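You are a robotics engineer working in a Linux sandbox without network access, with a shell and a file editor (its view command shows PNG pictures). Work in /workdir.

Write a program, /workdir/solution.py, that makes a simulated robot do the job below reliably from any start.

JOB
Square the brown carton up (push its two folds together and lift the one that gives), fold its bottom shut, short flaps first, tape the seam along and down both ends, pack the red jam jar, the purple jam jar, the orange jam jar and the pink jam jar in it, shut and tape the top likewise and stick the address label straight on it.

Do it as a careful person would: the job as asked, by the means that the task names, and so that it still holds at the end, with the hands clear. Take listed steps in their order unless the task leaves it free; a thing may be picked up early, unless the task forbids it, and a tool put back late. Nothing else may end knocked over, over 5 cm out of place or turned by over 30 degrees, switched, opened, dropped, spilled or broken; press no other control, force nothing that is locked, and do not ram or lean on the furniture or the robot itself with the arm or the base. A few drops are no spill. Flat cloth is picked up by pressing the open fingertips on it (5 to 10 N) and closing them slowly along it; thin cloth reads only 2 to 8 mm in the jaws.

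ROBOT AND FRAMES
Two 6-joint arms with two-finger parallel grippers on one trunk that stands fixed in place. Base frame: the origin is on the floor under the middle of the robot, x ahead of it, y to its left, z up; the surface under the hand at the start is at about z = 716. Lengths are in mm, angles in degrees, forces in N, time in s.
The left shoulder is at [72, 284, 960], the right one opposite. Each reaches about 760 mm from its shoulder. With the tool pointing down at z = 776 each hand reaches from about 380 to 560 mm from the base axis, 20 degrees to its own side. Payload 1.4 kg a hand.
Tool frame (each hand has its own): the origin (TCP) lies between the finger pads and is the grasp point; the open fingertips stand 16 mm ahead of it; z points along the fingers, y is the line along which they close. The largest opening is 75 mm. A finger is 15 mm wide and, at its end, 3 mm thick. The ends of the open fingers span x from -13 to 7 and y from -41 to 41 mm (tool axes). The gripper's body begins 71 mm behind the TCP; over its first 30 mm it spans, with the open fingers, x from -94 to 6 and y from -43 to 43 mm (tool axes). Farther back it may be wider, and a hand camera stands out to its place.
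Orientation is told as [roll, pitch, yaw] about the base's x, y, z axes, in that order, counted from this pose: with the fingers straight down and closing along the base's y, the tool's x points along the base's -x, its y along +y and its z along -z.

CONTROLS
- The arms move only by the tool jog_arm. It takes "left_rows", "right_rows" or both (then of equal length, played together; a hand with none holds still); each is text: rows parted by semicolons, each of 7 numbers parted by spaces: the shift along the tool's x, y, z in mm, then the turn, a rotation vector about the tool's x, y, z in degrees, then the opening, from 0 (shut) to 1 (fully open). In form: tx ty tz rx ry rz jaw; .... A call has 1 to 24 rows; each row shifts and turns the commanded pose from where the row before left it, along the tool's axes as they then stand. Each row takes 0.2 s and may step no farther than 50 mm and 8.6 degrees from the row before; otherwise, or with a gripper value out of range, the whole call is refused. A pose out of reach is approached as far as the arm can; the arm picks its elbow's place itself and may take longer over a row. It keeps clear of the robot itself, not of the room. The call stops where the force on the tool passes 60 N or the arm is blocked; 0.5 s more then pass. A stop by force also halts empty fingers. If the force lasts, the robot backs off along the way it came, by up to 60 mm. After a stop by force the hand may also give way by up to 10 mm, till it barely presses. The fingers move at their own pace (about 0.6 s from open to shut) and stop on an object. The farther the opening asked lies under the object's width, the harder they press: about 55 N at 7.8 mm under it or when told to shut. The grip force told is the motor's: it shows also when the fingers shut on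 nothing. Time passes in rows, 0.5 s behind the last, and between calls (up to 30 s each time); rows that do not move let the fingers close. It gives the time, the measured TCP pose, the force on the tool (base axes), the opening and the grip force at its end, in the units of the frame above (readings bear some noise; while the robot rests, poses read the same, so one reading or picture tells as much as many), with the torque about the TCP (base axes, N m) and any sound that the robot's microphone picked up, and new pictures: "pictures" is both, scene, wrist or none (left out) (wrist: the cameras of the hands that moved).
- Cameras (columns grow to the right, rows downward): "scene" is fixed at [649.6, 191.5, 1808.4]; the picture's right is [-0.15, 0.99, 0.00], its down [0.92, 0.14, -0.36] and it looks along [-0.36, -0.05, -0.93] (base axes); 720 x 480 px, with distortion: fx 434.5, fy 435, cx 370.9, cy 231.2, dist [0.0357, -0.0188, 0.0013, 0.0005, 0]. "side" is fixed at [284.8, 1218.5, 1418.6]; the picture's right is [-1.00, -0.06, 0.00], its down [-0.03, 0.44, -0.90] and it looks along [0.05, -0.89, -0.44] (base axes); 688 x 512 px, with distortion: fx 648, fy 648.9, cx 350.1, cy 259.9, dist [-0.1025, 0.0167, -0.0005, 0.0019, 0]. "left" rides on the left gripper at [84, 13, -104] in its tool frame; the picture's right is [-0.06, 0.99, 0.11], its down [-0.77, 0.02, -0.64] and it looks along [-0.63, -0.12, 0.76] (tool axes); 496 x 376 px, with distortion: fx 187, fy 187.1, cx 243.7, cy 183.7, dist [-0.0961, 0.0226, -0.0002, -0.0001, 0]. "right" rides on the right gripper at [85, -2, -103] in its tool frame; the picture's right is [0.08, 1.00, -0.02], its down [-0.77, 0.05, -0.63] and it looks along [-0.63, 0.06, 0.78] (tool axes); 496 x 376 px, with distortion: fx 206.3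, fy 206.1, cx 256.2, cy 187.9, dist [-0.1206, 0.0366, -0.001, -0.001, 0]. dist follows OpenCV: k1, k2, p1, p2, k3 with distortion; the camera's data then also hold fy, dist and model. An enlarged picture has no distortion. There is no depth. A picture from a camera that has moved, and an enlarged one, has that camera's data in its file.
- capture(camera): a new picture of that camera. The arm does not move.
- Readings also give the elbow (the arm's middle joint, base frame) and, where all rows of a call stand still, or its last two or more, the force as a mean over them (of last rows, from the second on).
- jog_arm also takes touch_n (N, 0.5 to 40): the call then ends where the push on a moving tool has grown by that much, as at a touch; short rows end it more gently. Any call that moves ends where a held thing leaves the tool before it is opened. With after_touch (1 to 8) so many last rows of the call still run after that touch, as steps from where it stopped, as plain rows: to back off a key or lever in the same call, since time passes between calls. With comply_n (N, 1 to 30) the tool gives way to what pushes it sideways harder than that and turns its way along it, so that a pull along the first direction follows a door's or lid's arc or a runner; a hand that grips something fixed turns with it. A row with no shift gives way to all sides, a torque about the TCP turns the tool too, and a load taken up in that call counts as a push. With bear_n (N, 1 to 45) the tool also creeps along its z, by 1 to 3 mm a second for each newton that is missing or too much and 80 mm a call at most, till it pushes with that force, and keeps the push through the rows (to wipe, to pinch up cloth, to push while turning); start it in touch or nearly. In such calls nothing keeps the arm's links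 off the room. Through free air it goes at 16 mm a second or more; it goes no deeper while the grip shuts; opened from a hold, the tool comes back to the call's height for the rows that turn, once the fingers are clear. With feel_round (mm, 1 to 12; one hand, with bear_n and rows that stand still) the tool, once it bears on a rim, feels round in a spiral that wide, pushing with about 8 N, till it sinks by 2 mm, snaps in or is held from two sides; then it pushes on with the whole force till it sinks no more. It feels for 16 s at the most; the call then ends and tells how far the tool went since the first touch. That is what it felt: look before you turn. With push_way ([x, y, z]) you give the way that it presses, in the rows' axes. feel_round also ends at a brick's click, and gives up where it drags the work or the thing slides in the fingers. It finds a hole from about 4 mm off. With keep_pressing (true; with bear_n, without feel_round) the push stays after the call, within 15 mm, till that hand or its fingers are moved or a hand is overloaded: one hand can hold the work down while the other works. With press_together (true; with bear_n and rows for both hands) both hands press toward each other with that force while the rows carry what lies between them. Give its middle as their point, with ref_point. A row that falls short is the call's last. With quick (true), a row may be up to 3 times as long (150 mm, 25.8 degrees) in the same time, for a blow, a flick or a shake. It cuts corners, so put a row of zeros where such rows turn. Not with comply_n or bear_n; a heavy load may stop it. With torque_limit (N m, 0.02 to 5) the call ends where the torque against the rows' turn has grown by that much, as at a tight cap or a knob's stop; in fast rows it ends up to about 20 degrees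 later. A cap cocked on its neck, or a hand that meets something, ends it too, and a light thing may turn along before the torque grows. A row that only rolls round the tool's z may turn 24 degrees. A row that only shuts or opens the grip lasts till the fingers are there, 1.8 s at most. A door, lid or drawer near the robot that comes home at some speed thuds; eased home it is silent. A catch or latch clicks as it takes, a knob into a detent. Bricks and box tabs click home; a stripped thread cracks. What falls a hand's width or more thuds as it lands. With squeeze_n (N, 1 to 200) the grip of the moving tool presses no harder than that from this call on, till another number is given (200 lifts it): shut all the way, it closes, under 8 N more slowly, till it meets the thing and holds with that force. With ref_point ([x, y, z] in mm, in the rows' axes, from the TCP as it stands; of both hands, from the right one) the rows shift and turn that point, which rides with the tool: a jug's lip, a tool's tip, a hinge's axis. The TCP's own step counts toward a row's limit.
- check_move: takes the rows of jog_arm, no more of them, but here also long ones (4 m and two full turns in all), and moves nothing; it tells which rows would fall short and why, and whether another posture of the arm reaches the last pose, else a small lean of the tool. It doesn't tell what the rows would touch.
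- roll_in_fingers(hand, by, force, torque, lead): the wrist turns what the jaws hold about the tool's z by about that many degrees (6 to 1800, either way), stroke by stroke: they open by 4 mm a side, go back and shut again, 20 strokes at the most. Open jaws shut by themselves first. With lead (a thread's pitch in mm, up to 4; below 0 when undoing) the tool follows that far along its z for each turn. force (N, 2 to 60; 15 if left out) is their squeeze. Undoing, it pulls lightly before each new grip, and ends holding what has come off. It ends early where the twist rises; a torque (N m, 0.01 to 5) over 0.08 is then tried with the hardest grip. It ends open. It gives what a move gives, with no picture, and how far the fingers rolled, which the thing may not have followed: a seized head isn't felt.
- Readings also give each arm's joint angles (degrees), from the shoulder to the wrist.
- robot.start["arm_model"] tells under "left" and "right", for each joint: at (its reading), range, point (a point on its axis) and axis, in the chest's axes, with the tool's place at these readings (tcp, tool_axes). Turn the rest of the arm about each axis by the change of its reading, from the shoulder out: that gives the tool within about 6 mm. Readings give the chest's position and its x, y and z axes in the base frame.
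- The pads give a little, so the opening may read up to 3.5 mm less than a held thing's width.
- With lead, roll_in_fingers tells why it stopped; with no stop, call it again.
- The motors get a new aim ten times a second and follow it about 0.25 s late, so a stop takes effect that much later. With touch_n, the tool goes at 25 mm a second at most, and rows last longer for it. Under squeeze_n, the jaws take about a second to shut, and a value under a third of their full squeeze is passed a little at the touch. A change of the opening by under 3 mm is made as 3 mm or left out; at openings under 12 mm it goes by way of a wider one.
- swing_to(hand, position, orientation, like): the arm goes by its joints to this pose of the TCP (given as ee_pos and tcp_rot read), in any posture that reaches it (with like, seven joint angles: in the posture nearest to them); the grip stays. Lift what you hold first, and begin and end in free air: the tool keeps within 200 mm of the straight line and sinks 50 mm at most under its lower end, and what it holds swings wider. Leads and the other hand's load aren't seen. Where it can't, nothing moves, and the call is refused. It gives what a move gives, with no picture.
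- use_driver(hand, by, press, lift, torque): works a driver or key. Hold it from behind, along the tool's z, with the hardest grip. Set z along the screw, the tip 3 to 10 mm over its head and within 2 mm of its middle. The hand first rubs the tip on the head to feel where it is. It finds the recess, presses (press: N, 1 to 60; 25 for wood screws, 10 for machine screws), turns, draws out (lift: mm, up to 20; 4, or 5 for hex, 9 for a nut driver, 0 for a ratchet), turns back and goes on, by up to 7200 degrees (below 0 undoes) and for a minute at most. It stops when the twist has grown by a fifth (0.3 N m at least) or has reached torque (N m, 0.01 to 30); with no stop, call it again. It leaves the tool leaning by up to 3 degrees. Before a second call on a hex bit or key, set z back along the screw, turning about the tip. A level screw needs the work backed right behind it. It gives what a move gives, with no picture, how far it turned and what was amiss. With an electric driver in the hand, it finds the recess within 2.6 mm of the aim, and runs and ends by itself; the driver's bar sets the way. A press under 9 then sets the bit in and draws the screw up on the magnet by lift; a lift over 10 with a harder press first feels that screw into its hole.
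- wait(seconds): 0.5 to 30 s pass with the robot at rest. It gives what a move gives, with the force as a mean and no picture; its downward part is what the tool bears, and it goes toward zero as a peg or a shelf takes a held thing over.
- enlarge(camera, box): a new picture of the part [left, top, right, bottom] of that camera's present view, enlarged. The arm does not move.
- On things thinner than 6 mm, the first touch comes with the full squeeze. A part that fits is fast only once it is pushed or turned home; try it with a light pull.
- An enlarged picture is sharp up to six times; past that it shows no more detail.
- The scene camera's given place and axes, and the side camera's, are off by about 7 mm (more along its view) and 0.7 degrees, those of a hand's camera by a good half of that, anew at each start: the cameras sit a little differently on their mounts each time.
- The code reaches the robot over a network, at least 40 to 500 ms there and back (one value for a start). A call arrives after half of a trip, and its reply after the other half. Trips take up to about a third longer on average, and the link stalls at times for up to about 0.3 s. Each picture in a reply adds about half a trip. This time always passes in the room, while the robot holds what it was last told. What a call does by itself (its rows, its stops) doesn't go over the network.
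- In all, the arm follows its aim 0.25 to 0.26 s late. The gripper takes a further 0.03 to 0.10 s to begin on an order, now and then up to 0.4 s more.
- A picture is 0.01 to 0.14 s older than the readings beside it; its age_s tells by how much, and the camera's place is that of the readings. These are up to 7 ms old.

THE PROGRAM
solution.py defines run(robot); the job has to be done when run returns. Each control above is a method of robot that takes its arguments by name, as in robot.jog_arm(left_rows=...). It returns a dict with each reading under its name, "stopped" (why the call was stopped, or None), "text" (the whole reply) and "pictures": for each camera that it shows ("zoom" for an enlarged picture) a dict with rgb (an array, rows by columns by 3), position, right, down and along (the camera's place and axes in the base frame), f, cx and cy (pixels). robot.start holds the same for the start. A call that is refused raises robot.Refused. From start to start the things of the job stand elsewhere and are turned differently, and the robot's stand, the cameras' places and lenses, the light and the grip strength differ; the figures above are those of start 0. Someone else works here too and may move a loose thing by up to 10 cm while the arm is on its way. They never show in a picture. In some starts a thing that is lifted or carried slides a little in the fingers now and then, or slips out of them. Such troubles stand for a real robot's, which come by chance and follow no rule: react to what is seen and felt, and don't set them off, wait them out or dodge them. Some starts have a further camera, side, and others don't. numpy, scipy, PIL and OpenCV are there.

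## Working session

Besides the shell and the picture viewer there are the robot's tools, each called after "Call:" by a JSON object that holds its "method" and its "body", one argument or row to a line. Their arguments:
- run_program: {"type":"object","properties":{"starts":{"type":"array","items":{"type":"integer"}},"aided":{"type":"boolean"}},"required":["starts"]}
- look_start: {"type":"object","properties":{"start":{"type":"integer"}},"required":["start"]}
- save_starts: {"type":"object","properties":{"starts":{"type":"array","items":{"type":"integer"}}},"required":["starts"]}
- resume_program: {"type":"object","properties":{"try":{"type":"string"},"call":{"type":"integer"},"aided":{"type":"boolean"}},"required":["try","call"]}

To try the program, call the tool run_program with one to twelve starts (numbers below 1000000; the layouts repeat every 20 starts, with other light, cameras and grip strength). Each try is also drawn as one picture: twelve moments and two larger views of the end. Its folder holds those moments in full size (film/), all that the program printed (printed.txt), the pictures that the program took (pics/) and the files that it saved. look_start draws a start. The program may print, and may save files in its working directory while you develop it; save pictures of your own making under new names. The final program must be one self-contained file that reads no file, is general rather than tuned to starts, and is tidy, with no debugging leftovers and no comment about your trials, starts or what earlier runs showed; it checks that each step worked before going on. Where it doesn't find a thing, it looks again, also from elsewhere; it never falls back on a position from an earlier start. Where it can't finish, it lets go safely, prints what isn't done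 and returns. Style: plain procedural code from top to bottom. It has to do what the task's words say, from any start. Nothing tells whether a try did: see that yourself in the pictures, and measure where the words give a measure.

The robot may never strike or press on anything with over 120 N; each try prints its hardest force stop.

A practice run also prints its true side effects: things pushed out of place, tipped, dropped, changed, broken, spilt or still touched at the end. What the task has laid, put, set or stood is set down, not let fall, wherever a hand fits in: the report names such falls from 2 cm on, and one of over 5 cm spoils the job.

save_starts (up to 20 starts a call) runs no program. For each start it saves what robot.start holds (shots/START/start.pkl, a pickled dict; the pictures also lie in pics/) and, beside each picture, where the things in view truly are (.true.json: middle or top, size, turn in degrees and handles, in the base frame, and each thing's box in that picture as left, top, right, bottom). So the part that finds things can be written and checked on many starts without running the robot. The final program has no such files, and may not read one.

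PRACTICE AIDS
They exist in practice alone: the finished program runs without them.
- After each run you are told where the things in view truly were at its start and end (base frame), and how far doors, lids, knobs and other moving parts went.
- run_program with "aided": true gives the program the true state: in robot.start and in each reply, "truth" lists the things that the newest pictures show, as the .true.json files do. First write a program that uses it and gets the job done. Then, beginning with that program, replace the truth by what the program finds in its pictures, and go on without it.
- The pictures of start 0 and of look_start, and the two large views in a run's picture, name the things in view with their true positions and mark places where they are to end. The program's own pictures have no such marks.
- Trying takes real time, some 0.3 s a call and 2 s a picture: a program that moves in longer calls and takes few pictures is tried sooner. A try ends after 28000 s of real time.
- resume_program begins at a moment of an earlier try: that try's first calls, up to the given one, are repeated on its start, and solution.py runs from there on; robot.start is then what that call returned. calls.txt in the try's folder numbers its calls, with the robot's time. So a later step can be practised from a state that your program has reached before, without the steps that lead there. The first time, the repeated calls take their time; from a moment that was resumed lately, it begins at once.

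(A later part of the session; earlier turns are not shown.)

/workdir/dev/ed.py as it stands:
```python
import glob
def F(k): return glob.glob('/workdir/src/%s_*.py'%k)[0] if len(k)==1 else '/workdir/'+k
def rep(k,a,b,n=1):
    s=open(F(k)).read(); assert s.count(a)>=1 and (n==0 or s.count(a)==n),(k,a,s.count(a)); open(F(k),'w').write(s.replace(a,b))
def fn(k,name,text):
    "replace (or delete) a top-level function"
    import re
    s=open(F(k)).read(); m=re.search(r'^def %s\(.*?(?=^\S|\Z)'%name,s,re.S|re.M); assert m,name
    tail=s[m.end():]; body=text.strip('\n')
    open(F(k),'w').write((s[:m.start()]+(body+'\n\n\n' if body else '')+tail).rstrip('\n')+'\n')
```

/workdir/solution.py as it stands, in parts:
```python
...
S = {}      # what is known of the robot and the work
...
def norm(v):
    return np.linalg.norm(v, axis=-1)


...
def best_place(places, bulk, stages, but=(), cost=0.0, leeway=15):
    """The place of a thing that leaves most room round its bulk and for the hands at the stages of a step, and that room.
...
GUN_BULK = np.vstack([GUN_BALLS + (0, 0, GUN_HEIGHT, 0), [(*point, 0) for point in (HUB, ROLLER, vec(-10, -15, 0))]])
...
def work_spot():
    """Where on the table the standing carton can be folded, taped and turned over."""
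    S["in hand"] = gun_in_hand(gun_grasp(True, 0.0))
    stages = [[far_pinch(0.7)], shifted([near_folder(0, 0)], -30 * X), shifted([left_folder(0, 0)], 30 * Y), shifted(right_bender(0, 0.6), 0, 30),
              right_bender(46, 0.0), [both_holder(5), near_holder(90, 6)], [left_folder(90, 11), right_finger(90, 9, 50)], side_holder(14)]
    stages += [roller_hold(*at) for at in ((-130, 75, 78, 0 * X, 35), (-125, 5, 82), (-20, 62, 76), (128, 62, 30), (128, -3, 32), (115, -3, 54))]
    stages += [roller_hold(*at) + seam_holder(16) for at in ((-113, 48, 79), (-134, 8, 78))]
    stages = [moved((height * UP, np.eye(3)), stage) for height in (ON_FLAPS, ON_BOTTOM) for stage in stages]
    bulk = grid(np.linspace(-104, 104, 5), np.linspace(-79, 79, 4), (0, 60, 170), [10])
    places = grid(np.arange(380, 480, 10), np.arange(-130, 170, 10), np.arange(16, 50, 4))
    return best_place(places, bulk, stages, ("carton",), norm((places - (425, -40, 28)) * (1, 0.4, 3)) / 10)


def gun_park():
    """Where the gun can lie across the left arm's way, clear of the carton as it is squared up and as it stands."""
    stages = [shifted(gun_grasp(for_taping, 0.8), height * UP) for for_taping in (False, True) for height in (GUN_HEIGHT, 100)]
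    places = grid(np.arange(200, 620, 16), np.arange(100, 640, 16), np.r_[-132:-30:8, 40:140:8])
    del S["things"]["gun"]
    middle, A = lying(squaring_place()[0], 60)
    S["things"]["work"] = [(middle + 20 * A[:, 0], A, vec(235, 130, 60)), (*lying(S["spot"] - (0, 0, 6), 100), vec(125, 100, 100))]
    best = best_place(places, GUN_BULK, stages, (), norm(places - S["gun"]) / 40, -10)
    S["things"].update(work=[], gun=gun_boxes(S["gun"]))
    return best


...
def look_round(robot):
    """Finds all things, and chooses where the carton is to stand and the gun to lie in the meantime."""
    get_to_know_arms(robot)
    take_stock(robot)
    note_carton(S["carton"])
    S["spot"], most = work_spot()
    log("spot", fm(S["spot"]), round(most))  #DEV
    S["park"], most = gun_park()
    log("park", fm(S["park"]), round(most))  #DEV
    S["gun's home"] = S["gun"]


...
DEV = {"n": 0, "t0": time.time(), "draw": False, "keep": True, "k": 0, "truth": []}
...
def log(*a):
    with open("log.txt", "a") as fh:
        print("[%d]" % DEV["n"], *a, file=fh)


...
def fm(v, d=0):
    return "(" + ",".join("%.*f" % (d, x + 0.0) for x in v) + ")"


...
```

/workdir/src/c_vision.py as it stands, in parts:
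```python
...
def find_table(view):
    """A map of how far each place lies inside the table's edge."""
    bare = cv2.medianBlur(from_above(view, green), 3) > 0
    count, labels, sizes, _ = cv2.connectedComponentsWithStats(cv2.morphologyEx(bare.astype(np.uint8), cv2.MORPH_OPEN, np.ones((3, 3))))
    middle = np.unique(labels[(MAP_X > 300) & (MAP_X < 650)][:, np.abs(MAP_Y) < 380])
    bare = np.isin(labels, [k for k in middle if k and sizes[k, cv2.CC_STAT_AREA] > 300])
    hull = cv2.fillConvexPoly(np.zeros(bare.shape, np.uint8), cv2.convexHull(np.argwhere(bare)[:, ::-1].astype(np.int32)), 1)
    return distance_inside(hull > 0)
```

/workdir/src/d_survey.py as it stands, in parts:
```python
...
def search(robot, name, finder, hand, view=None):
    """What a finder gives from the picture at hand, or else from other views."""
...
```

```bash
cd /workdir && cat src/i_pack.py src/j_label.py
```

```text
# ---------------------------------------------------------------- packing the jars

JAMS = {"red": (1.05, 0.2, -0.8), "purple": (0.4, -0.1, -0.9), "orange": (0.7, 0.85, -0.4), "pink": (0.85, -0.1, -0.3)}
SLOTS = {"red": (46, 36), "purple": (46, -36), "orange": (-46, 36), "pink": (-46, -36)}
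ON_LID = vec(-2, 0, -3)


def jam_samples(view, lids, lid):
    """The colours that a picture shows of a jar's side, between its lid and its paper band."""
    toward = atan(*(view["eye"] - lid[:3])[1::-1]) + np.linspace(-45, 45, 9)
    points = lid[:3] + lid[3] * np.array([(1.08 * cos(angle), 1.08 * sin(angle), -down) for angle in toward for down in (0.75, 0.9, 1.05)])
    nearer = jar_boxes([one for one in lids if norm(one[:3] - view["eye"]) < norm(lid[:3] - view["eye"])])
    seen = in_sight(view, points) & ~pierced(view, points, joined(disc(lid[:3] - 10 * UP, lid[3] + 3), carton_slabs(S["carton"]), *[slab(*box) for box in nearer]))
    return sample(view["hues"], project(view, points[None]))[0][seen]


def first_jar(robot, lids, colours):
    """The lid of the jar with the first of the colours. One jam that stays hidden is told from the others."""
    def mismatch(order):
        return sum(norm(np.median(samples[k], axis=0) - JAMS[colour]) ** 2 for k, colour in zip(order, colours) if len(samples[k]) >= 12)

    if len(lids) == 1:
        return lids[0]
    views = []
    for unseen, count in enumerate((3, 6)):
        views += close_views(robot, "right", np.array(lids)[:, :3] - 20 * UP, (0.5, 0.7), count)
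        samples = [np.vstack([jam_samples(view, lids, lid) for view in views]) for lid in lids]
        if sum(len(some) < 12 for some in samples) <= unseen:
            log("jams", *[fm(lid[:2]) + fm(np.median(k, axis=0) * 100) + str(len(k)) for lid, k in zip(lids, samples) if len(k)], fm(sorted(map(mismatch, itertools.permutations(range(len(lids)))))[:2], 2))  #DEV
            return lids[min(itertools.permutations(range(len(lids))), key=mismatch)[0]]
    raise Trouble("the jams' colours cannot be seen")


def jar_grasp(lid):
    """The tool's axes for taking a jar by its lid, as upright as the reach and the neighbours allow."""
    def merit(option):
        R = about(2, option[0]) @ about(1, option[1]) @ about(0, option[2]) @ DOWN_POSE
        least = ease([hold("right", lid[:3] + UP * rise, R, 1.0, at=ON_LID) for rise in (0, 28)], ())
        return min(least, 16) + min(least, 24) / 4 - norm(option[1:]) / 2 - abs(wrap(option[0])) / 100, R

    best = max(grid(np.arange(-180, 180, 12), (0, 5, -5, 10, -10, 16, -16), (0, 6, -6)), key=lambda option: merit(option)[0])
    log("grasp", fm(best), "%.0f" % merit(best)[0])  #DEV
    return merit(best)[1]


def take_jar(robot, colours):
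    """Takes the jar of the first of the colours that are left, and gives its height."""
    for _ in range(4):
        lids = see_jars(robot, overview(robot), len(colours))
        lid = first_jar(robot, lids, colours)
        others = jar_boxes([one for one in lids if one is not lid])
        S["things"]["jars"] = others
        R = jar_grasp(lid)
        S["things"]["jars"] = jar_boxes(lids)
        swing(robot, watching("left", carton_frame()[0], 40), tip("right", lid[:3] + 55 * UP, R, 1.0))
        again = find_lids(look(robot, "right"), lid, 45, lid[2] - S["table"], lid[3] + np.arange(-0.5, 2.1, 0.5))
        if again and norm(again[0][:2] - lid[:2]) < 25:
            break
    else:
        raise Trouble("the jar does not stay in its place")
    # The hand's camera judges best across its view.
    lid[:2] += (R @ ((again[0] - lid)[:3] @ R * (0.5, 1, 0)))[:2]
    height, around = JAR_SHAPE * lid[3], [hold("right", lid[:3], R, 1.0, at=ON_LID)]
    home_in(robot, ROOM, shifted(around, 28 * UP))
    work(robot, ROOM, around, step=8)
    grip(robot, right=0.0)
    peek_jars(robot, "gripped")  #DEV
    if abs(opening("right") - 2 * lid[3]) > 7:
        raise Trouble("the jar was missed")
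    S["things"]["jars"] = others
    take_up(ROOM, [hold("right", lid[:3], R, at=ON_LID)], np.array([(*ON_LID - down * R[2], lid[3] + 4) for down in (22, height - 22)]), 1.4, -30 * R[2])
    work(robot, ROOM, [hold("right", lid[:3] + UP * rise, R, at=ON_LID) for rise in (28, 98)])
    work(robot, ROOM, [hold("right", lid[:3] + 100 * UP + from_beam("right"), R, at=ON_LID)])
    return ON_LID - height * R[2]


def jar_maps(view):
    """Maps, at the height of a lying jar's middle, of colours that are neither the tray's nor the table's, and of gold."""
    def foreign(hues):
        return np.minimum(norm((hues - tray)[..., :2]), norm(hues[..., :2])) * 4 - 0.4

    points = table_grid(MAP_X, MAP_Y, 30)
    known = joined(*[slab(*box) for name, boxes in S["things"].items() if name != "tray" for box in boxes])
    free = (S["on table"] > -12) & (norm(points - BASE["right"]) < 600) & in_sight(view, points) & ~covered(view, known, 1, 30)
    bare = free & (norm(points[..., :2] - S["tray"][:2]) < 90)
    tray = np.median(sample(view["hues"], project(view, points))[bare], axis=0) if bare.any() else 0 * X
    return from_above(view, foreign, 30) * free, from_above(view, gold, 30) * free


def find_fallen_jar(views):
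    """The x and y of a jar that lies on its side and the way to its lid, or None."""
    bodies, lids = np.swapaxes([jar_maps(view) for view in views], 0, 1)
    sights = (bodies != 0).sum(axis=0) + 0.3
    lid = (lids > 0).sum(axis=0) / sights > 0.32
    body = bodies.sum(axis=0) / sights * (cv2.blur(1.0 * lid, (41, 41)) > 0.003)
    DEV["maps"] = body, lid  #DEV
    score, (x, y, yaw) = best_match(body, lambda x, y: 3 * oblong(x, y, 68, 50) - oblong(x, y, 84, 66), np.arange(0, 180, 6), 56)
    offsets = table_grid(MAP_X - x, MAP_Y - y)[lid, :2]
    offsets = offsets[norm(offsets) < 46]
    log("fallen %.2f" % score, fm((x, y, yaw)), len(offsets))  #DEV
    if score > 0.45 and len(offsets) > 4:
        way = atan(*offsets.mean(axis=0)[::-1])
        return vec(x, y, way + wrap(yaw - way, 90))


def stand_jar_up(robot, place):
    """Takes a lying jar across its middle, tilts it nearly upright on a free spot and lets it settle.
    A jar so hemmed in that it can be taken only from straight above is first laid down there."""
    def grasp(slant, side, along):
        return [hold("right", along * X, lean(-X, slant, side * X), 1.0, at=vec(-2, 0, -1))]

    frame = lying(place, floor_under(place) + 26)
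    option = easiest(grid((42, 35, 28, 21, 5, -15), (1, -1), (3, -12, 16)), lambda option: [moved(frame, shifted(grasp(*option), rise * UP)) for rise in (0, 80)], 12)
    around = grasp(*option)
    reach(robot, frame, shifted(around, 80 * UP))
    home_in(robot, frame, shifted(around, 60 * UP))
    work(robot, frame, around, step=8)
    grip(robot, right=0.0)
    peek_jars(robot, "across %s" % option)  #DEV
    if not 42 < opening("right") < 60:
        raise Trouble("the fallen jar was missed")
    take_up(frame, with_jaw(around, 0.0), vec(0, 0, 0, 42)[None], 1.4, 0 * X)
    work(robot, frame, shifted(with_jaw(around, 0.0), 80 * UP))
    tilt = 45 + option[0] if option[0] > 20 else 0
    around = moved((UP * (34 * sin(tilt) + 25 * cos(tilt)), about(1, -tilt)), around)
    places = grid(*S["tray"][:2, None] + np.arange(-180, 181, 15), np.arange(-180, 180, 15))
    goal = lying(best_place(places, vec(-15, 0, -8, 42)[None], [around, shifted(around, 70 * UP)], leeway=0)[0], 0)
    log("goal", fm(goal[0]), fm(rotvec(goal[1])))  #DEV
    reach(robot, goal, shifted(with_jaw(around, 0.0), 70 * UP), step=22)
    work(robot, goal, with_jaw(around, 0.0), step=6)
    let_loose("right")
    grip(robot, right=(opening("right") + 4) / 75)
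    grip(robot, right=1.0)
    work(robot, goal, shifted(around, 70 * UP, 20))


def pick_up_fallen(robot, count):
    """Stands jars up till so many stand, or no more are seen to lie."""
    for _ in range(count):
        view = overview(robot)
        S["tray"] = search(robot, "tray", find_tray, "right", view)
        lids = find_jars(robot, view, count, 0.58)
        S["things"].update(tray=tray_boxes(S["tray"]), jars=jar_boxes(lids))
        if len(lids) == count:
            return
        middle = lying(S["tray"], 30)[0]
        place = find_fallen_jar([look(robot, "scene", middle, 380), *close_views(robot, "right", middle + grid((-130, 0, 130), (-130, 0, 130), [0]), (0.85, 1), 4)])
        if place is None:
            return
        stand_jar_up(robot, place)


def pack_jar(robot, colour):
    colours = list(JAMS)[list(JAMS).index(colour):]
    if S["failures"]:
        open_wide(robot)
        pick_up_fallen(robot, len(colours))
    foot = take_jar(robot, colours)
    slot = vec(*SLOTS[colour], 0)

    def lowered(height, jaw=0.0):
        """The jar over its slot; it passes the flaps' edges nearer to the middle."""
        point = slot * np.interp(height, (105, 135), (1, 0.5)) + (height + 2 * CARD - ON_BOTTOM) * UP
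        return [hold("right", point, axes(-UP, slot * Y), jaw, at=foot)]

    def locate(robot):
        return see_standing(robot, ("left",), free=())

    frame = approach(robot, locate(robot), lowered(192), locate)
    home_in(robot, frame, lowered(188))
    home_in(robot, frame, sum(map(lowered, np.linspace(165, 45, 5)), []), step=12)
    work(robot, frame, lowered(20), lowered(-2), step=8)
    peek_jars(robot, "in", frame)  #DEV
    if opening("right") < 35:
        raise Trouble("the jar was lost")
    let_loose("right")
    work(robot, frame, lowered(0))
    jaw = (opening("right") + 14) / 75
    grip(robot, right=jaw)
    work(robot, frame, *[lowered(height, jaw) for height in np.linspace(25, 160, 6)], step=15)
    peek_jars(robot, "out", frame)  #DEV
    middle, A = see_standing(robot, (), ("left",))
    lid = middle + A @ slot, 30, norm(foot - ON_LID) + 2 * CARD
    search(robot, "packed jar", lambda _, view: find_lids(view, *lid, clearness=0.38) or None, "right", look(robot, "right"))


# ---------------------------------------------------------------- the label

# The label's frame lies at its middle, with x from its free end into the feeder.

def label_pinch(bearing, side, tilt, jaw):
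    """The left hand's fingers over and under the label's free end, which they bend up by a tilt."""
    way, bend = vec(cos(bearing), sin(bearing), 0), about(1, tilt)
    point = bend @ vec(-20 - 9 * abs(way[1]), -18 * way[1], 0) - 19 * X
    return [hold("left", point, bend @ axes(way, side * np.cross(way, UP)), jaw, at=vec(-3, 0, 14))]


def label_taking(bearing, side, tilt):
    """The pinch as it comes to the label, as its lower finger lifts the label's end, and as it peels the label off."""
    below = 38 * vec(cos(tilt) - 1, 0, -sin(tilt)) + 37 * vec(sin(tilt), 0, cos(tilt)) - 10 * UP
    lifting = [shifted(label_pinch(bearing, side, tilt, 0.3 + 0.7 * part), part * below)[0] for part in np.linspace(1, 0, 11)]
    peeling = [shifted(label_pinch(bearing, side, max(tilt, least), 0.0), vec(x, 0, z))[0] for x, z, least in ((4, 40, 30), (22, 118, 45))]
    return shifted(lifting[:1], vec(-8, 0, 15), 30) + shifted(lifting[:1], -8 * X, 25) + lifting + peeling


def label_laying(bearing, side, tilt):
    """The pinch as it comes down with the label's hanging end first, and as it leaves."""
    pinch, freed = (label_pinch(bearing, side, tilt, jaw) for jaw in (0.0, 0.15))
    landing = [shifted(pinch, vec(x, 0, z))[0] for x, z in ((35, 105), (35, 62), (13, 38), (1, 14), (-4, -2))]
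    return landing + shifted(freed, 7 * UP, 30) + shifted(freed, 70 * UP, 35)


def label_presser(x, force):
    """The right hand's fingertips on the label, told in the carton's axes."""
    return [hold("right", vec(x, 30, ON_BOTTOM), lean(vec(0.6, 1, 0), 35, -X), 0.0, -UP * force)]


def label_spot(end):
    """Where the label goes, with its free end toward the robot (1) or away from it (-1)."""
    middle, A = carton_frame()
    return middle + A @ vec(0, 32, ON_BOTTOM), A * (end, end, 1)


def see_label(robot):
    S["label"] = search(robot, "label", find_label, "left")
    S["things"]["feeder"] = feeder_boxes(S["label"])
    return lying(S["label"], FEEDER_HEIGHT)


def label_grasp():
    """The holds for taking and for laying the label that leave most room, and which way round it is laid."""
    def taking(bearing, side, tilt):
        holds = label_taking(bearing, side, tilt)
        return min(ease(moved(lying(S["label"], FEEDER_HEIGHT), holds), ("feeder",)), 20) - tilt / 4, holds, tilt

    def laying(bearing, side, tilt, end):
        holds = label_laying(bearing, side, tilt)
        pair = moved(label_spot(end), holds[-2:-1]) + moved(carton_frame(), label_presser(30 * end, 0))
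        gap = balls_gap(*[balls(hand, joints(hand, point - R @ at, R)) for hand, point, R, _, _, at in pair])
        return min(ease(moved(label_spot(end), holds)), gap - 10, 20) - tilt / 4, holds, end, tilt

    options = [(max((taking(*grasp, tilt) for tilt in range(14, 70, 6)), key=lambda one: one[0]),
                max((laying(*grasp, *way) for way in grid((34, 42, 50, 58), (1, -1))), key=lambda one: one[0]), grasp)
               for grasp in grid(np.arange(-60, 70, 10), (1, -1))]
    take, lay, grasp = max(options, key=lambda option: option[0][0] + option[1][0] - abs(option[2][0]) / 15)
    log("label grasp", fm(grasp), "take %d: %.0f" % (take[2], take[0] + take[2] / 4), "lay", fm(lay[2:]), "%.0f" % (lay[0] + lay[3] / 4))  #DEV
    return take[1], *lay[1:3]


def lay_label(robot):
    """Peels the label off by its free end and lays it along the seam."""
    watch_carton(robot)
    (middle, _), view = see_standing(robot), overview(robot)
    if "label's end" in S and find_label(robot, view, 2 * ON_BOTTOM, middle) is not None:
        return
    frame = see_label(robot)
    taking, laying, end = label_grasp()
    S["label's end"] = end
    frame = approach(robot, frame, taking[:1], see_label)
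    home_in(robot, frame, taking[1:2])
    work(robot, frame, taking[2:3], step=8)
    peek_label(robot, "under")  #DEV
    work(robot, frame, taking[3:-2], step=8)
    peek_label(robot, "lifted")  #DEV
    grip(robot, 0.0)
    peek_label(robot, "shut")  #DEV
    work(robot, frame, taking[-2:], step=5)
    peek_label(robot, "up")  #DEV
    _, _, R, *_, at = laying[0]
    take_up(frame, laying[-3:-2], np.array([(*at + middle @ R, 45) for middle in (vec(20, 0, -20), vec(40, 0, -55))]))
    frame = approach(robot, label_spot(end), laying[:1], lambda robot: see_standing(robot, ()) and label_spot(end))
    missed = find_label(robot, look(robot, "scene"))
    if missed is not None and norm((missed - S["label"])[:2]) < 40:
        let_loose("left")
        raise Trouble("the label was missed")
    home_in(robot, frame, laying[:1])
    peek_label(robot, "over", frame)  #DEV
    work(robot, frame, laying[1:-2], step=6)
    let_loose("left")
    peek_label(robot, "laid", frame)  #DEV
    reach(robot, carton_frame(), shifted(label_presser(30 * end, 0), 50 * UP))
    work(robot, carton_frame(), label_presser(30 * end, 0), label_presser(30 * end, 6), step=8)
    grip(robot, 0.15)
    work(robot, frame, laying[-2:], step=6)
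    peek_label(robot, "back", frame)  #DEV
    swing(robot, aside("left"))
    work(robot, carton_frame(), label_presser(30 * end, 0), shifted(label_presser(30 * end, 0), 20 * UP), step=8)


def check_label(robot):
    view, (middle, A) = overview(robot), see_standing(robot, (), HANDS)
    peek_label(robot, "done", (middle, A))  #DEV
    place = search(robot, "label", lambda robot, view: find_label(robot, view, 2 * ON_BOTTOM, middle), "left", view)
    corners = (placed(place, grid((-57, 57), (-38, 38), [0], [0]))[:, :3] - middle) @ A
    if (np.abs(corners) > HALF_BULK).any() or abs(wrap(place[2] - S["carton"][YAW], 180)) > 8:
        raise Trouble("the label is not straight on the carton")


def press_label(robot):
    """Dabs the label down toward the end by which it was held; at a second go, from its middle outward."""
    frame, dabs = carton_frame(), vec(0, 22, 38, 50, 0, -22, -38, -50) if S["failures"] else S["label's end"] * vec(50, 10, -15, -35, -50)
    if norm(lag_of(frame, *label_presser(0, 0))) > 60:
        reach(robot, frame, shifted(label_presser(dabs[0], 0), 70 * UP))
    for x in dabs:
        hover = shifted(label_presser(x, 0), 20 * UP)
        work(robot, frame, hover, label_presser(x, 0), label_presser(x, 6), label_presser(x, 0), hover, step=8)
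    work(robot, frame, shifted(hover, 50 * UP))
    check_label(robot)
```

```bash
cd /workdir && cat dev/devlib2.py | head -150
```

```text
import pickle, os, json, time, zlib
from PIL import Image
DEV = {"n": 0, "t0": time.time(), "draw": False, "keep": True, "k": 0, "truth": []}
np.set_printoptions(precision=1, suppress=True, linewidth=200)


def log(*a):
    with open("log.txt", "a") as fh:
        print("[%d]" % DEV["n"], *a, file=fh)


class Counting:
    def __init__(self, robot):
        self._r = robot
        self.start = robot.start
        self.Refused = robot.Refused

    def __getattr__(self, name):
        f = getattr(self._r, name)

        def g(**k):
            if name == "jog_arm" and "sent" in S: save_state()
            r = f(**k)
            DEV["n"] += 1
            if "truth" in r:
                DEV["truth"] = r["truth"]
            for line in r["text"].split("\n"):
                if name in ("jog_arm", "wait") and not line.startswith(("left_", "right_", "clock", "chest", "left joints", "right joints", "stops so")):
                    log("   >>", line[:200])
            return r
        return g


def save_state():
    os.makedirs("state", exist_ok=True)
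    s = dict(S)
    s["reading"] = {k: v for k, v in S["reading"].items() if k not in ("pictures", "truth")}
    if "scene" in s:
        s["scene"] = {k: v for k, v in s["scene"].items() if k != "hues"}
        s["scene"]["rgb"] = s["scene"]["rgb"][:, :, :0]
    pickle.dump(s, open("state/%d.pkl" % DEV["n"], "wb"))


def after_call(reply):
    with open("moves.pkl", "ab") as fh:
        pickle.dump((DEV["n"], reply["clock"], {h: (S["sent"][h], motor_angles(h), S["aim"][h], DEV["tracks"].get(h)) for h in HANDS}, DEV["truth"]), fh)
    save_state()


def begin(robot, resume=None):
    robot = Counting(robot)
    if resume:
        n = max(k for k in (int(f[:-4]) for f in os.listdir("/workdir/runs/%s/state" % resume[0])) if k <= resume[1])
        S.update(pickle.load(open("/workdir/runs/%s/state/%d.pkl" % (resume[0], n), "rb")))
        DEV["n"] = resume[1]; S["unsure"] = S["unsure"] if isinstance(S.get("unsure"), dict) else dict.fromkeys(HANDS, 99); S.setdefault("taken", {}); S.setdefault("failures", 0)
    DEV["truth"] = robot.start.get("truth", [])
    return robot


def keep_view(view):
    view["n"], view["truth"] = DEV["n"], DEV["truth"]
    if DEV["keep"]:
        os.makedirs("views", exist_ok=True)
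        v = dict(view, rgb=cv2.imencode(".jpg", view["rgb"], [cv2.IMWRITE_JPEG_QUALITY, 97, cv2.IMWRITE_JPEG_SAMPLING_FACTOR, cv2.IMWRITE_JPEG_SAMPLING_FACTOR_444])[1], truth=DEV["truth"])
        pickle.dump(v, open("views/%03d_%s.pkl" % (DEV["n"], view["camera"]), "wb"))


def load_view(path):
    v = pickle.load(open(path, "rb"))
    v["rgb"] = cv2.imdecode(v["rgb"], 1)
    return develop(v)


def draw_fit(views, slabs, marks):
    if not DEV["draw"]:
        return
    os.makedirs("my", exist_ok=True)
    for view, (which, local, normal, pixels) in zip(views, marks):
        im = view["rgb"].copy()
        for m, A, h in zip(*slabs):
            ring = np.vstack([np.linspace(a, b, 8) for a, b in (((1, 1, 0), (1, -1, 0)), ((1, -1, 0), (-1, -1, 0)), ((-1, -1, 0), (-1, 1, 0)), ((-1, 1, 0), (1, 1, 0)))])
            uv = project(view, m + (ring * h) @ A.T)
            if np.isfinite(uv).all():
                cv2.polylines(im, [(uv * 8).astype(np.int32)], False, (255, 255, 255), 1, cv2.LINE_AA, 3)
        for p, e in zip(pixels, misfit(view, slabs, (which, local, normal, pixels))):
            if np.isfinite(p).all():
                cv2.circle(im, tuple(int(round(x)) for x in p), 2, (0, 255, 0) if abs(e) < 2.5 else (255, 0, 255), -1)
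        Image.fromarray(im).save("my/%03d_%s.jpg" % (view["n"], view["camera"]), quality=85)


def check_tracks(tracks):
    DEV["tracks"] = {h: t[:, :6].astype(np.float32) for h, t in tracks.items()}
    B = {h: balls(h, tracks[h][:, 6:12], tracks[h][-1, 12]) if h in tracks else balls(h, S["aim"][h][:6], S["aim"][h][6]) for h in HANDS}
    for h, t in tracks.items():
        if DEV.get("lean" + h, 0) > DEV.get("tell lean", 7): log("   ~lean", h[0], DEV["lean" + h])
        DEV["lean" + h] = 0
        m = margin(t[1:, :6])
        if m.min() <= 0:
            log("   !! LIMIT", h, m.argmin(), "/", len(t), t[1 + m.argmin(), 6:12])
        g = box_gap(B[h], *beam(h))
        if g.min() < 1:
            log("   !! BEAM", h, g.argmin(), "/", len(t), round(g.min()))
    g = balls_gap(B["left"], B["right"])
    if g.min() < -8:
        a, b = (B[h][g.argmin()] if h in tracks else B[h] for h in HANDS)
        D = norm(a[:, None, :3] - b[None, :, :3]) - a[:, None, 3] - b[None, :, 3]
        log("   !! HANDS", callers(), fm(np.unravel_index(D.argmin(), D.shape)), g.argmin(), "/", len(g), round(g.min()))
    g = arms_gap([(h, tracks[h][:, 6:12], tracks[h][-1, 12]) if h in tracks else (h, S["aim"][h][:6], S["aim"][h][6]) for h in HANDS])
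    if g.min() < 10:
        log("   !! ARMS", g.argmin(), "/", len(g), round(g.min()))


def callers():
    import traceback
    return [f.name[:8] + ":%d" % f.lineno for f in traceback.extract_stack() if f.name not in ("callers", "check_tracks", "in_rows", "play", "move", "work", "home_in", "follow", "swing", "reach")][-1]


def truth(name):
    for t in DEV["truth"]:
        if t["name"] == name:
            return t


def fm(v, d=0):
    return "(" + ",".join("%.*f" % (d, x + 0.0) for x in v) + ")"


PARTS = ['brown carton'] + ['brown carton %s wall' % w for w in ('right', 'back', 'left')] + ['brown carton %s %s flap' % (w, e) for e in ('bottom', 'top') for w in ('front', 'right', 'back', 'left')]


def true_carton(T=None, guess=None):
    """Carton numbers from the truth (missing flaps keep the guess)."""
    T = {t["name"]: t for t in (DEV["truth"] if T is None else T)}
    x = np.array(S["carton"] if guess is None else guess, float)
    for i, n in enumerate(PARTS):
        if n in T and "now" in T[n]:
            if i > 3: x[3 + i] = T[n]["now"]
            else: x[SKEW] = 180 - T[n]["now"] if i == 2 else T[n]["now"]
    k = [i for i, n in enumerate(PARTS) if n in T]
    if len(k) < 4: return x * np.nan
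    x[:6] = least_squares(lambda y: (carton_slabs(np.r_[y, x[6:]])[0][k] - [T[PARTS[i]]["centre"] for i in k]).ravel().tolist() + [y[5] * .05], x[:6]).x
    return x


def best_true(numbers):
    """The truth, told in the same labels as the given numbers."""
    T = {}
    for t in DEV.get("truths", []): T.update({k["name"]: k for k in t})
    k = [i for i, n in enumerate(PARTS) if n in T]
```

```bash
cd /workdir && grep -n -A4 "^def peek\|^def tell_" dev/devlib2.py | cut -c1-150 | head -70
```

```text
170:def tell_carton(views, numbers, doubt, cover, shares):
171-    DEV["truths"] = [v["truth"] for v in views]
172-    t = best_true(numbers)
173-    with open("fits.pkl", "ab") as fh:
174-        pickle.dump(([(v["n"], v["camera"]) for v in views], S["carton"].copy(), doubt, numbers, t), fh)
--
182:def peek(robot, tag, cams=("scene",)):
183-    if not DEV.get("peek", True) or "truth" not in robot.start:
184-        return log("@", tag, hands())
185-    DEV["truths"] = [look(robot, c, *((carton_slabs(S["carton"])[0].mean(axis=0), 300) if c == "scene" else ()))["truth"] for c in cams]
186-    t = best_true(S["carton"])
--
194:def peek_gun(robot, tag, frame=None):
195-    o = []
196-    if DEV.get("peek", True) and "truth" in robot.start:
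197-        DEV["truths"] = [look(robot, "left" if frame is None else "scene")["truth"]]
198-        t = truth("red tape gun")
--
212:def tell_lid(view, value, lid):
213-    T = [(norm(vec(*t["centre"][:2]) - lid[:2]), k, t) for k, t in enumerate(t for t in view["truth"] if t["name"] == "jam jar")]
214-    e = min(T, key=lambda x: x[0]) if T else None
215-    log("lid " if view["camera"] == "scene" else "LID", "%.2f" % value, fm(lid, 1), *(("#%d" % e[1], "ERR", fm(vec(*lid[:3]) - (*e[2]["centre"][:2
216-
--
218:def peek_jars(robot, tag, frame=None):
219-    o = []
220-    if DEV.get("peek", True) and "truth" in robot.start:
221-        look(robot, "right")
222-        p, R = pose("right")
--
229:def peek_label(robot, tag, frame=None):
230-    o = []
231-    if DEV.get("peek", True) and "truth" in robot.start:
232-        look(robot, "scene", fingertip("left") if frame is None else frame[0], 160)
233-        if not truth("address label"): look(robot, "left")
--
244:def tell_fold(robot, frame, pair, angle, force, lag):
245-    o = []
246-    if DEV.get("peek", True) and "truth" in robot.start:
247-        DEV["truths"] = [look(robot, "scene", frame[0], 220)["truth"]]
248-        c = best_true(S["carton"])
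```

```bash
cd /workdir && cat > /tmp/e.py <<'E'
exec(open('/workdir/dev/ed.py').read())
rep('k','''    return best_place(places, bulk, stages, ("carton",), norm((places - (425, -40, 28)) * (1, 0.4, 3)) / 10)
''','''    return best_place(places, bulk, stages, ("carton",), norm((places - (425, -40, 28)) * (1, 0.4, 3)) / 10)[0]
''')
rep('k','''    best = best_place(places, GUN_BULK, stages, (), norm(places - S["gun"]) / 40, -10)''','''    best, _ = best_place(places, GUN_BULK, stages, (), norm(places - S["gun"]) / 40, -10)''')
rep('k','''    S["spot"], most = work_spot()
    log("spot", fm(S["spot"]), round(most))  #DEV
    S["park"], most = gun_park()
    log("park", fm(S["park"]), round(most))  #DEV
''','''    S["spot"] = work_spot()
    S["park"] = gun_park()
    log("spot", fm(S["spot"]), "park", fm(S["park"]))  #DEV
''')
rep('j',''', ("feeder",)), 20) - tilt / 4, holds, tilt''',''', ("feeder",)), 20) - tilt / 4, holds''')
rep('j','''gap - 10, 20) - tilt / 4, holds, end, tilt''','''gap - 10, 20) - tilt / 4, holds, end''')
rep('j','''    take, lay, grasp = max(options, key=lambda option: option[0][0] + option[1][0] - abs(option[2][0]) / 15)
    log("label grasp", fm(grasp), "take %d: %.0f" % (take[2], take[0] + take[2] / 4), "lay", fm(lay[2:]), "%.0f" % (lay[0] + lay[3] / 4))  #DEV
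    return take[1], *lay[1:3]''','''    take, lay, _ = max(options, key=lambda option: option[0][0] + option[1][0] - abs(option[2][0]) / 15)
    log("label grasp", fm(_), "take %.0f" % take[0], "lay", lay[2], "%.0f" % lay[0])  #DEV
    return take[1], *lay[1:]''')
E
python3 /tmp/e.py
cat > fin <<'E'
#!/bin/bash
cd /workdir; cat src/[a-y]_*.py | grep -v '#DEV$' > solution.py; python3 -m py_compile solution.py
python3 - <<'P'
import ast,builtins,symtable,re
s=open('/workdir/solution.py').read(); t=ast.parse(s)
top=symtable.symtable(s,'s','exec'); G={x.get_name() for x in top.get_symbols() if x.is_assigned() or x.is_imported() or x.is_namespace()}
def walk(tb):
    yield tb
    for c in tb.get_children(): yield from walk(c)
used=set()
for tb in walk(top):
    for x in tb.get_symbols():
        n=x.get_name()
        if x.is_referenced() and (x.is_global() or tb is top):
            used.add(n)
            if n not in G and not hasattr(builtins,n): print("UNDEFINED",tb.get_name(),n)
        if tb is not top and x.is_local() and not x.is_referenced() and n not in('_','.0') and not any(n in [y.get_name() for y in c.get_symbols() if y.is_free()] for c in walk(tb) if c is not tb): print("unused local",tb.get_name(),n)
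print("unused globals",G-used)
print(len(s.splitlines()),"lines; longest",max(map(len,s.splitlines())), "DEV" in s, re.findall(r"\b(?:log|open|peek\w*)\(",s))
P
E
chmod +x fin; ./fin
```

```text
unused local balls elbow
unused local misread palm
unused local between places
unused local in_rows places
unused local play done
unused local send p
unused local send R
unused local room but
unused local route p
unused local route R
unused local follow step
unused local follow places
unused local fit colour
unused local misses slabs
unused local gun_boxes middle
unused local gun_boxes A
unused local gun_likeness sides
unused local find_lids value
unused local find_table count
unused local find_table sizes
unused local get_to_know_arms rim
unused local get_to_know_arms good
unused local shifted by
unused local shifted back
unused local with_jaw jaw
unused local opposed line
unused local moved origin
unused local moved A
unused local best_place leeway
unused local best_place postures
unused local see_carton fitted
unused local see_carton angle
unused local lambda option
unused local stand_up pinch
unused local merit slant
unused local lambda slant
unused local spreaders angle
unused local spreaders beyond
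unused local fold_short_flaps radius
unused local from_the_top frame
unused local from_the_top holds
unused local from_the_top jaw
unused local first_jar views
unused local first_jar lid
unused local lambda option
unused local label_taking bearing
unused local label_taking side
unused local label_taking below
unused local label_laying pinch
unused local lay_label R
unused local lay_label at
unused local look_round most
unused globals {'run', 'felt'}
2528 lines; longest 166 False ['log(', 'log(']Traceback (most recent call last):
  File "/tmp/e.py", line 2, in <module>
    rep('k','''    return best_place(places, bulk, stages, ("carton",), norm((places - (425, -40, 28)) * (1, 0.4, 3)) / 10)
    ~~~^^^^^^^^^^^^^^^^^^^^^^^^^^^^^^^^^^^^^^^^^^^^^^^^^^^^^^^^^^^^^^^^^^^^^^^^^^^^^^^^^^^^^^^^^^^^^^^^^^^^^^^^^^^^^^^^^^^^
    ''','''    return best_place(places, bulk, stages, ("carton",), norm((places - (425, -40, 28)) * (1, 0.4, 3)) / 10)[0]
    ^^^^^^^^^^^^^^^^^^^^^^^^^^^^^^^^^^^^^^^^^^^^^^^^^^^^^^^^^^^^^^^^^^^^^^^^^^^^^^^^^^^^^^^^^^^^^^^^^^^^^^^^^^^^^^^^^^^^^^
    ''')
    ^^^^
  File "<string>", line 4, in rep
AssertionError: ('k', '    return best_place(places, bulk, stages, ("carton",), norm((places - (425, -40, 28)) * (1, 0.4, 3)) / 10)\n', 0)
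```

```bash
cd /workdir && grep -n "^def work_spot\|^def gun_park\|felt(" src/*.py dev/devlib2.py | cut -c1-120; grep -n "425, -40" src/*.py | cat -A | cut -c1-200
```

```text
src/b_motion.py:16:def felt(hand, at=FINGERTIP):
src/h_tape.py:264:def work_spot():
src/h_tape.py:277:def gun_park():
dev/devlib2.py:179:    return " ".join("%s%s F%s g%.0f" % (h[0].upper(), fm(fingertip(h) - UP * S["table"]), fm(felt(h))
dev/devlib2.py:208:        o += ["roller", fm((fingertip("left", at) - frame[0]) @ frame[1]), "F", fm(felt("left", at) @
dev/devlib2.py:226:    log("@", tag, *o, "g%.1f" % opening("right"), "F", fm(felt("right")))
dev/devlib2.py:252:    log("  fold %d F%.1f lag %.0f" % (angle, force, lag), *o, *["F" + fm(felt(one[0], one[5]) @ frame
src/h_tape.py:274:    return best_place(places, bulk, stages, ("carton",), norm((places - (425, -40, 28)) * (1, 0.4, 3)) / 10)$
```

```bash
cd /workdir && python3 - <<'E'
s=open('/tmp/e.py').read()
s=s.replace("rep('k','''    return best_place","rep('h','''    return best_place").replace("rep('k','''    best =","rep('h','''    best =")
exec(s)
import re
b=open(F('b')).read(); m=re.search(r'^def felt\(.*?(?=^\S)',b,re.S|re.M)
open('dev/devlib2.py','a').write('\n\n'+m.group(0).rstrip()+'\n'); fn('b','felt','')
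E
python3 - <<'E'
s=open('/workdir/fin').read()
import re
s=re.sub(r"        if tb is not top and x.is_local.*\n","",s)
s=s.replace('print("unused globals"','''for f in ast.walk(t):
    if isinstance(f,ast.FunctionDef):
        N=[n for n in ast.walk(f) if isinstance(n,ast.Name)]
        u=({n.id for n in N if isinstance(n.ctx,ast.Store)}|{a.arg for a in f.args.args})-{n.id for n in N if isinstance(n.ctx,ast.Load)}-{'_'}
        if u: print("unused local",f.name,u)
print("unused globals"''').replace(r'r"\b(?:log',r'r"(?<![.\w])(?:log')
open('/workdir/fin','w').write(s)
E
./fin
```

```text
unused local find_table {'count'}
unused globals {'run'}
2522 lines; longest 166 False []
```

```bash
cd /workdir && sed -i 's/    count, labels, sizes, _ = cv2.connected/    _, labels, sizes, _ = cv2.connected/' src/c_vision.py && ./fin && mkdir -p out/c22a && cp src/*.py solution.py out/c22a/
```

```text
unused globals {'run'}
2522 lines; longest 166 False []
```

Call:
{"method": "run_program", "body": {
  "starts": [141,142,143,144,145,146,147,148,149,150,151,152]
}}

```text
start 141: the program ran to its end; ended at 1151 s after 587 calls; force stops 0; side effects: none; picture: runs/117_start141/film.png
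truly, at the start (base frame, mm): brown carton middle [471.0, -79.0, 725.0], turned -97.0 degrees; jam jar middle [461.0, -507.0, 761.0], turned -11.0 degrees; brown carton inside top [430.0, -74.0, 802.0], turned -97.0 degrees; jam jar middle [385.0, -395.0, 761.0], turned -39.0 degrees; jam jar middle [359.0, -484.0, 761.0], turned 137.0 degrees; jam jar middle [467.0, -445.0, 761.0], turned 53.0 degrees; address label middle [544.0, 339.0, 799.0], turned -69.0 degrees; jar tray middle [420.0, -450.0, 730.0], turned -25.0 degrees; brown carton back bottom flap middle [368.0, -218.0, 734.0], turned to 0.0 degrees (shut 90.0, open 0.0); brown carton back wall middle [454.0, -228.0, 734.0], turned to 178.0 degrees (shut 90.0, open 0.0); brown carton right top flap middle [532.0, -263.0, 728.0], turned to -0.0 degrees (shut 90.0, open 0.0); brown carton back top flap middle [539.0, -238.0, 734.0], turned to 0.0 degrees (shut 90.0, open 0.0); label feeder middle [568.0, 348.0, 761.0], turned -69.0 degrees; red tape gun middle [478.0, 178.0, 753.0], turned -3.0 degrees; brown carton front bottom flap middle [386.0, -69.0, 725.0], turned to 0.0 degrees (shut 90.0, open 0.0); brown carton left bottom flap middle [392.0, -44.0, 732.0], turned to 0.0 degrees (shut 90.0, open 0.0)
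truly, at the end (base frame, mm): brown carton middle [467.0, -110.0, 773.0], turned -148.0 degrees; jam jar middle [448.0, 14.0, 763.0], turned 3.0 degrees; brown carton inside top [426.0, -45.0, 731.0], turned -148.0 degrees; jam jar middle [486.0, -47.0, 763.0], turned 83.0 degrees; jam jar middle [370.0, -32.0, 763.0], turned 79.0 degrees; jam jar middle [408.0, -97.0, 763.0], turned 174.0 degrees; address label middle [415.0, -17.0, 824.0], turned -58.0 degrees; hand towel middle [260.0, -883.0, 884.0], its own corners [[99.0, -1104.0, 884.0], [398.0, -1112.0, 884.0], [414.0, -670.0, 884.0], [116.0, -662.0, 884.0]], 100% lying open; soap bar drawer middle [293.0, -821.0, 779.0], slid to 0.0 (shut 0.0, open 270.0)
truly, parts that move: brown carton back bottom flap turns from 90 (shut) to 0 (open) degrees: 0 at the start, -75.8 to 90.3 on the way, 90 at the end; brown carton back wall turns from 90 (shut) to 0 (open) degrees: 178 at the start, 45 to 178 on the way, 88.1 at the end; brown carton right top flap turns from 90 (shut) to 0 (open) degrees: -0 at the start, -3.2 to 98 on the way, 89.8 at the end; brown carton back top flap turns from 90 (shut) to 0 (open) degrees: 0 at the start, -0.8 to 90.3 on the way, 90.1 at the end; brown carton front bottom flap turns from 90 (shut) to 0 (open) degrees: 0 at the start, -0.7 to 90.3 on the way, 90 at the end; brown carton left bottom flap turns from 90 (shut) to 0 (open) degrees: 0 at the start, -3.2 to 100.3 on the way, 89.7 at the end; soap bar drawer slides from 0 (shut) to 270 (open) mm: 0 at the start, 0 to 0 on the way, 0 at the end; brown carton right bottom flap turns from 90 (shut) to 0 (open) degrees: -0 at the start, -0 to 100.9 on the way, 89.7 at the end
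The carton is packed, taped and labelled.

start 142: the program ran to its end; ended at 1180 s after 594 calls; force stops 0; side effects: none; picture: runs/117_start142/film.png
truly, at the start (base frame, mm): brown carton middle [499.0, 112.0, 720.0], turned -116.0 degrees; jam jar middle [361.0, -297.0, 760.0], turned 146.0 degrees; brown carton inside top [461.0, 131.0, 797.0], turned -116.0 degrees; jam jar middle [409.0, -232.0, 760.0], turned 15.0 degrees; jam jar middle [455.0, -356.0, 760.0], turned -19.0 degrees; jam jar middle [480.0, -281.0, 760.0], turned 119.0 degrees; address label middle [549.0, 507.0, 793.0], turned -115.0 degrees; hand towel middle [296.0, -746.0, 879.0], its own corners [[135.0, -967.0, 879.0], [434.0, -975.0, 879.0], [450.0, -533.0, 879.0], [151.0, -525.0, 879.0]], 100% lying open; soap bar drawer middle [329.0, -684.0, 774.0], slid to 0.0 (shut 0.0, open 270.0); jar tray middle [424.0, -307.0, 724.0], turned 54.0 degrees; label feeder middle [572.0, 495.0, 756.0], turned -115.0 degrees; red tape gun middle [530.0, 320.0, 747.0], turned 0.0 degrees; brown carton left bottom flap middle [436.0, 171.0, 727.0], turned to 0.0 degrees (shut 90.0, open 0.0); moth block drawer middle [652.0, -706.0, 774.0], slid to 0.0 (shut 0.0, open 270.0); brown carton front bottom flap middle [422.0, 150.0, 720.0], turned to 0.0 degrees (shut 90.0, open 0.0)
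truly, at the end (base frame, mm): brown carton middle [478.0, -70.0, 768.0], turned -145.0 degrees; jam jar middle [453.0, 49.0, 762.0], turned 65.0 degrees; brown carton inside top [434.0, -7.0, 726.0], turned -145.0 degrees; jam jar middle [495.0, -9.0, 762.0], turned 136.0 degrees; jam jar middle [378.0, -2.0, 762.0], turned -111.0 degrees; jam jar middle [418.0, -58.0, 762.0], turned -113.0 degrees; address label middle [419.0, 17.0, 820.0], turned 125.0 degrees; hand towel middle [296.0, -746.0, 879.0], its own corners [[135.0, -967.0, 879.0], [434.0, -975.0, 879.0], [450.0, -533.0, 879.0], [151.0, -525.0, 879.0]], 100% lying open; soap bar drawer middle [329.0, -684.0, 774.0], slid to 0.0 (shut 0.0, open 270.0)
truly, parts that move: soap bar drawer slides from 0 (shut) to 270 (open) mm: 0 at the start, 0 to 0 on the way, 0 at the end; brown carton left bottom flap turns from 90 (shut) to 0 (open) degrees: 0 at the start, -2.7 to 99.4 on the way, 89.7 at the end; moth block drawer slides from 0 (shut) to 270 (open) mm: 0 at the start, 0 to 0 on the way, 0 at the end; brown carton front bottom flap turns from 90 (shut) to 0 (open) degrees: 0 at the start, -0.6 to 90.8 on the way, 90 at the end; brown carton back wall turns from 90 (shut) to 0 (open) degrees: 178 at the start, 45 to 178 on the way, 89.6 at the end; brown carton right bottom flap turns from 90 (shut) to 0 (open) degrees: -0 at the start, -0.1 to 100.5 on the way, 89.7 at the end; brown carton back top flap turns from 90 (shut) to 0 (open) degrees: 0 at the start, -1.4 to 90.3 on the way, 90.1 at the end; brown carton back bottom flap turns from 90 (shut) to 0 (open) degrees: 0 at the start, -57.8 to 90.3 on the way, 90 at the end
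The carton is packed, taped and labelled.

start 143: the program ran to its end; ended at 1142 s after 569 calls; force stops 0; side effects: none; picture: runs/117_start143/film.png
truly, at the start (base frame, mm): jam jar middle [354.0, -365.0, 765.0], turned 19.0 degrees; brown carton inside top [303.0, 30.0, 805.0], turned -113.0 degrees; jam jar middle [258.0, -346.0, 765.0], turned 100.0 degrees; jam jar middle [233.0, -450.0, 765.0], turned -85.0 degrees; jam jar middle [310.0, -450.0, 765.0], turned -69.0 degrees; address label middle [369.0, 368.0, 802.0], turned -103.0 degrees; brown carton back bottom flap middle [203.0, -90.0, 737.0], turned to 0.0 degrees (shut 90.0, open 0.0); brown carton back wall middle [282.0, -125.0, 737.0], turned to 178.0 degrees (shut 90.0, open 0.0); brown carton front bottom flap middle [263.0, 47.0, 728.0], turned to 0.0 degrees (shut 90.0, open 0.0); brown carton left bottom flap middle [276.0, 69.0, 735.0], turned to 0.0 degrees (shut 90.0, open 0.0); brown carton left wall middle [352.0, 36.0, 735.0], turned to 2.0 degrees (shut 90.0, open 0.0); brown carton right bottom flap middle [196.0, -115.0, 731.0], turned to -0.0 degrees (shut 90.0, open 0.0); brown carton right wall middle [272.0, -148.0, 731.0], turned to 2.0 degrees (shut 90.0, open 0.0); jar tray middle [278.0, -410.0, 733.0], turned -106.0 degrees; brown carton right top flap middle [348.0, -181.0, 731.0], turned to -0.0 degrees (shut 90.0, open 0.0); brown carton back top flap middle [361.0, -159.0, 737.0], turned to 0.0 degrees (shut 90.0, open 0.0)
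truly, at the end (base frame, mm): brown carton middle [451.0, -123.0, 776.0], turned -149.0 degrees; jam jar middle [433.0, -3.0, 767.0], turned -41.0 degrees; brown carton inside top [412.0, -57.0, 734.0], turned -149.0 degrees; jam jar middle [468.0, -64.0, 767.0], turned -79.0 degrees; jam jar middle [356.0, -49.0, 767.0], turned -144.0 degrees; jam jar middle [392.0, -110.0, 767.0], turned 52.0 degrees; address label middle [398.0, -31.0, 826.0], turned 121.0 degrees; hand towel middle [150.0, -846.0, 887.0], its own corners [[-3.0, -1072.0, 887.0], [296.0, -1070.0, 887.0], [296.0, -628.0, 887.0], [-2.0, -630.0, 887.0]], 100% lying open; red tape gun middle [353.0, 211.0, 755.0], turned -3.0 degrees; soap bar drawer middle [180.0, -783.0, 782.0], slid to 0.0 (shut 0.0, open 270.0); brown carton back top flap middle [394.0, -23.0, 824.0], turned to 90.1 degrees (shut 90.0, open 0.0); label feeder middle [394.0, 362.0, 764.0], turned -103.0 degrees; brown carton back wall middle [374.0, 10.0, 776.0], turned to 89.3 degrees (shut 90.0, open 0.0); brown carton left top flap middle [467.0, -23.0, 821.0], turned to 89.8 degrees (shut 90.0, open 0.0); brown carton right top flap middle [358.0, -90.0, 821.0], turned to 89.8 degrees (shut 90.0, open 0.0); brown carton front top flap middle [432.0, -90.0, 824.0], turned to 90.1 degrees (shut 90.0, open 0.0)
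truly, parts that move: brown carton back bottom flap turns from 90 (shut) to 0 (open) degrees: 0 at the start, -73.5 to 90.3 on the way, 90 at the end; brown carton back wall turns from 90 (shut) to 0 (open) degrees: 178 at the start, 45 to 178 on the way, 89.3 at the end; brown carton front bottom flap turns from 90 (shut) to 0 (open) degrees: 0 at the start, -1.3 to 90.7 on the way, 90 at the end; brown carton left bottom flap turns from 90 (shut) to 0 (open) degrees: 0 at the start, -3.2 to 100.4 on the way, 89.7 at the end; brown carton left wall turns from 90 (shut) to 0 (open) degrees: 2 at the start, 2 to 135 on the way, 90.7 at the end; brown carton right bottom flap turns from 90 (shut) to 0 (open) degrees: -0 at the start, -0.5 to 99.8 on the way, 89.7 at the end; brown carton right wall turns from 90 (shut) to 0 (open) degrees: 2 at the start, 2 to 106.7 on the way, 90.7 at the end; brown carton right top flap turns from 90 (shut) to 0 (open) degrees: -0 at the start, -2.2 to 100.2 on the way, 89.8 at the end
The carton is packed, taped and labelled.

start 144: the program ran to its end; ended at 1394 s after 691 calls; force stops 0; side effects: none; picture: runs/117_start144/film.png
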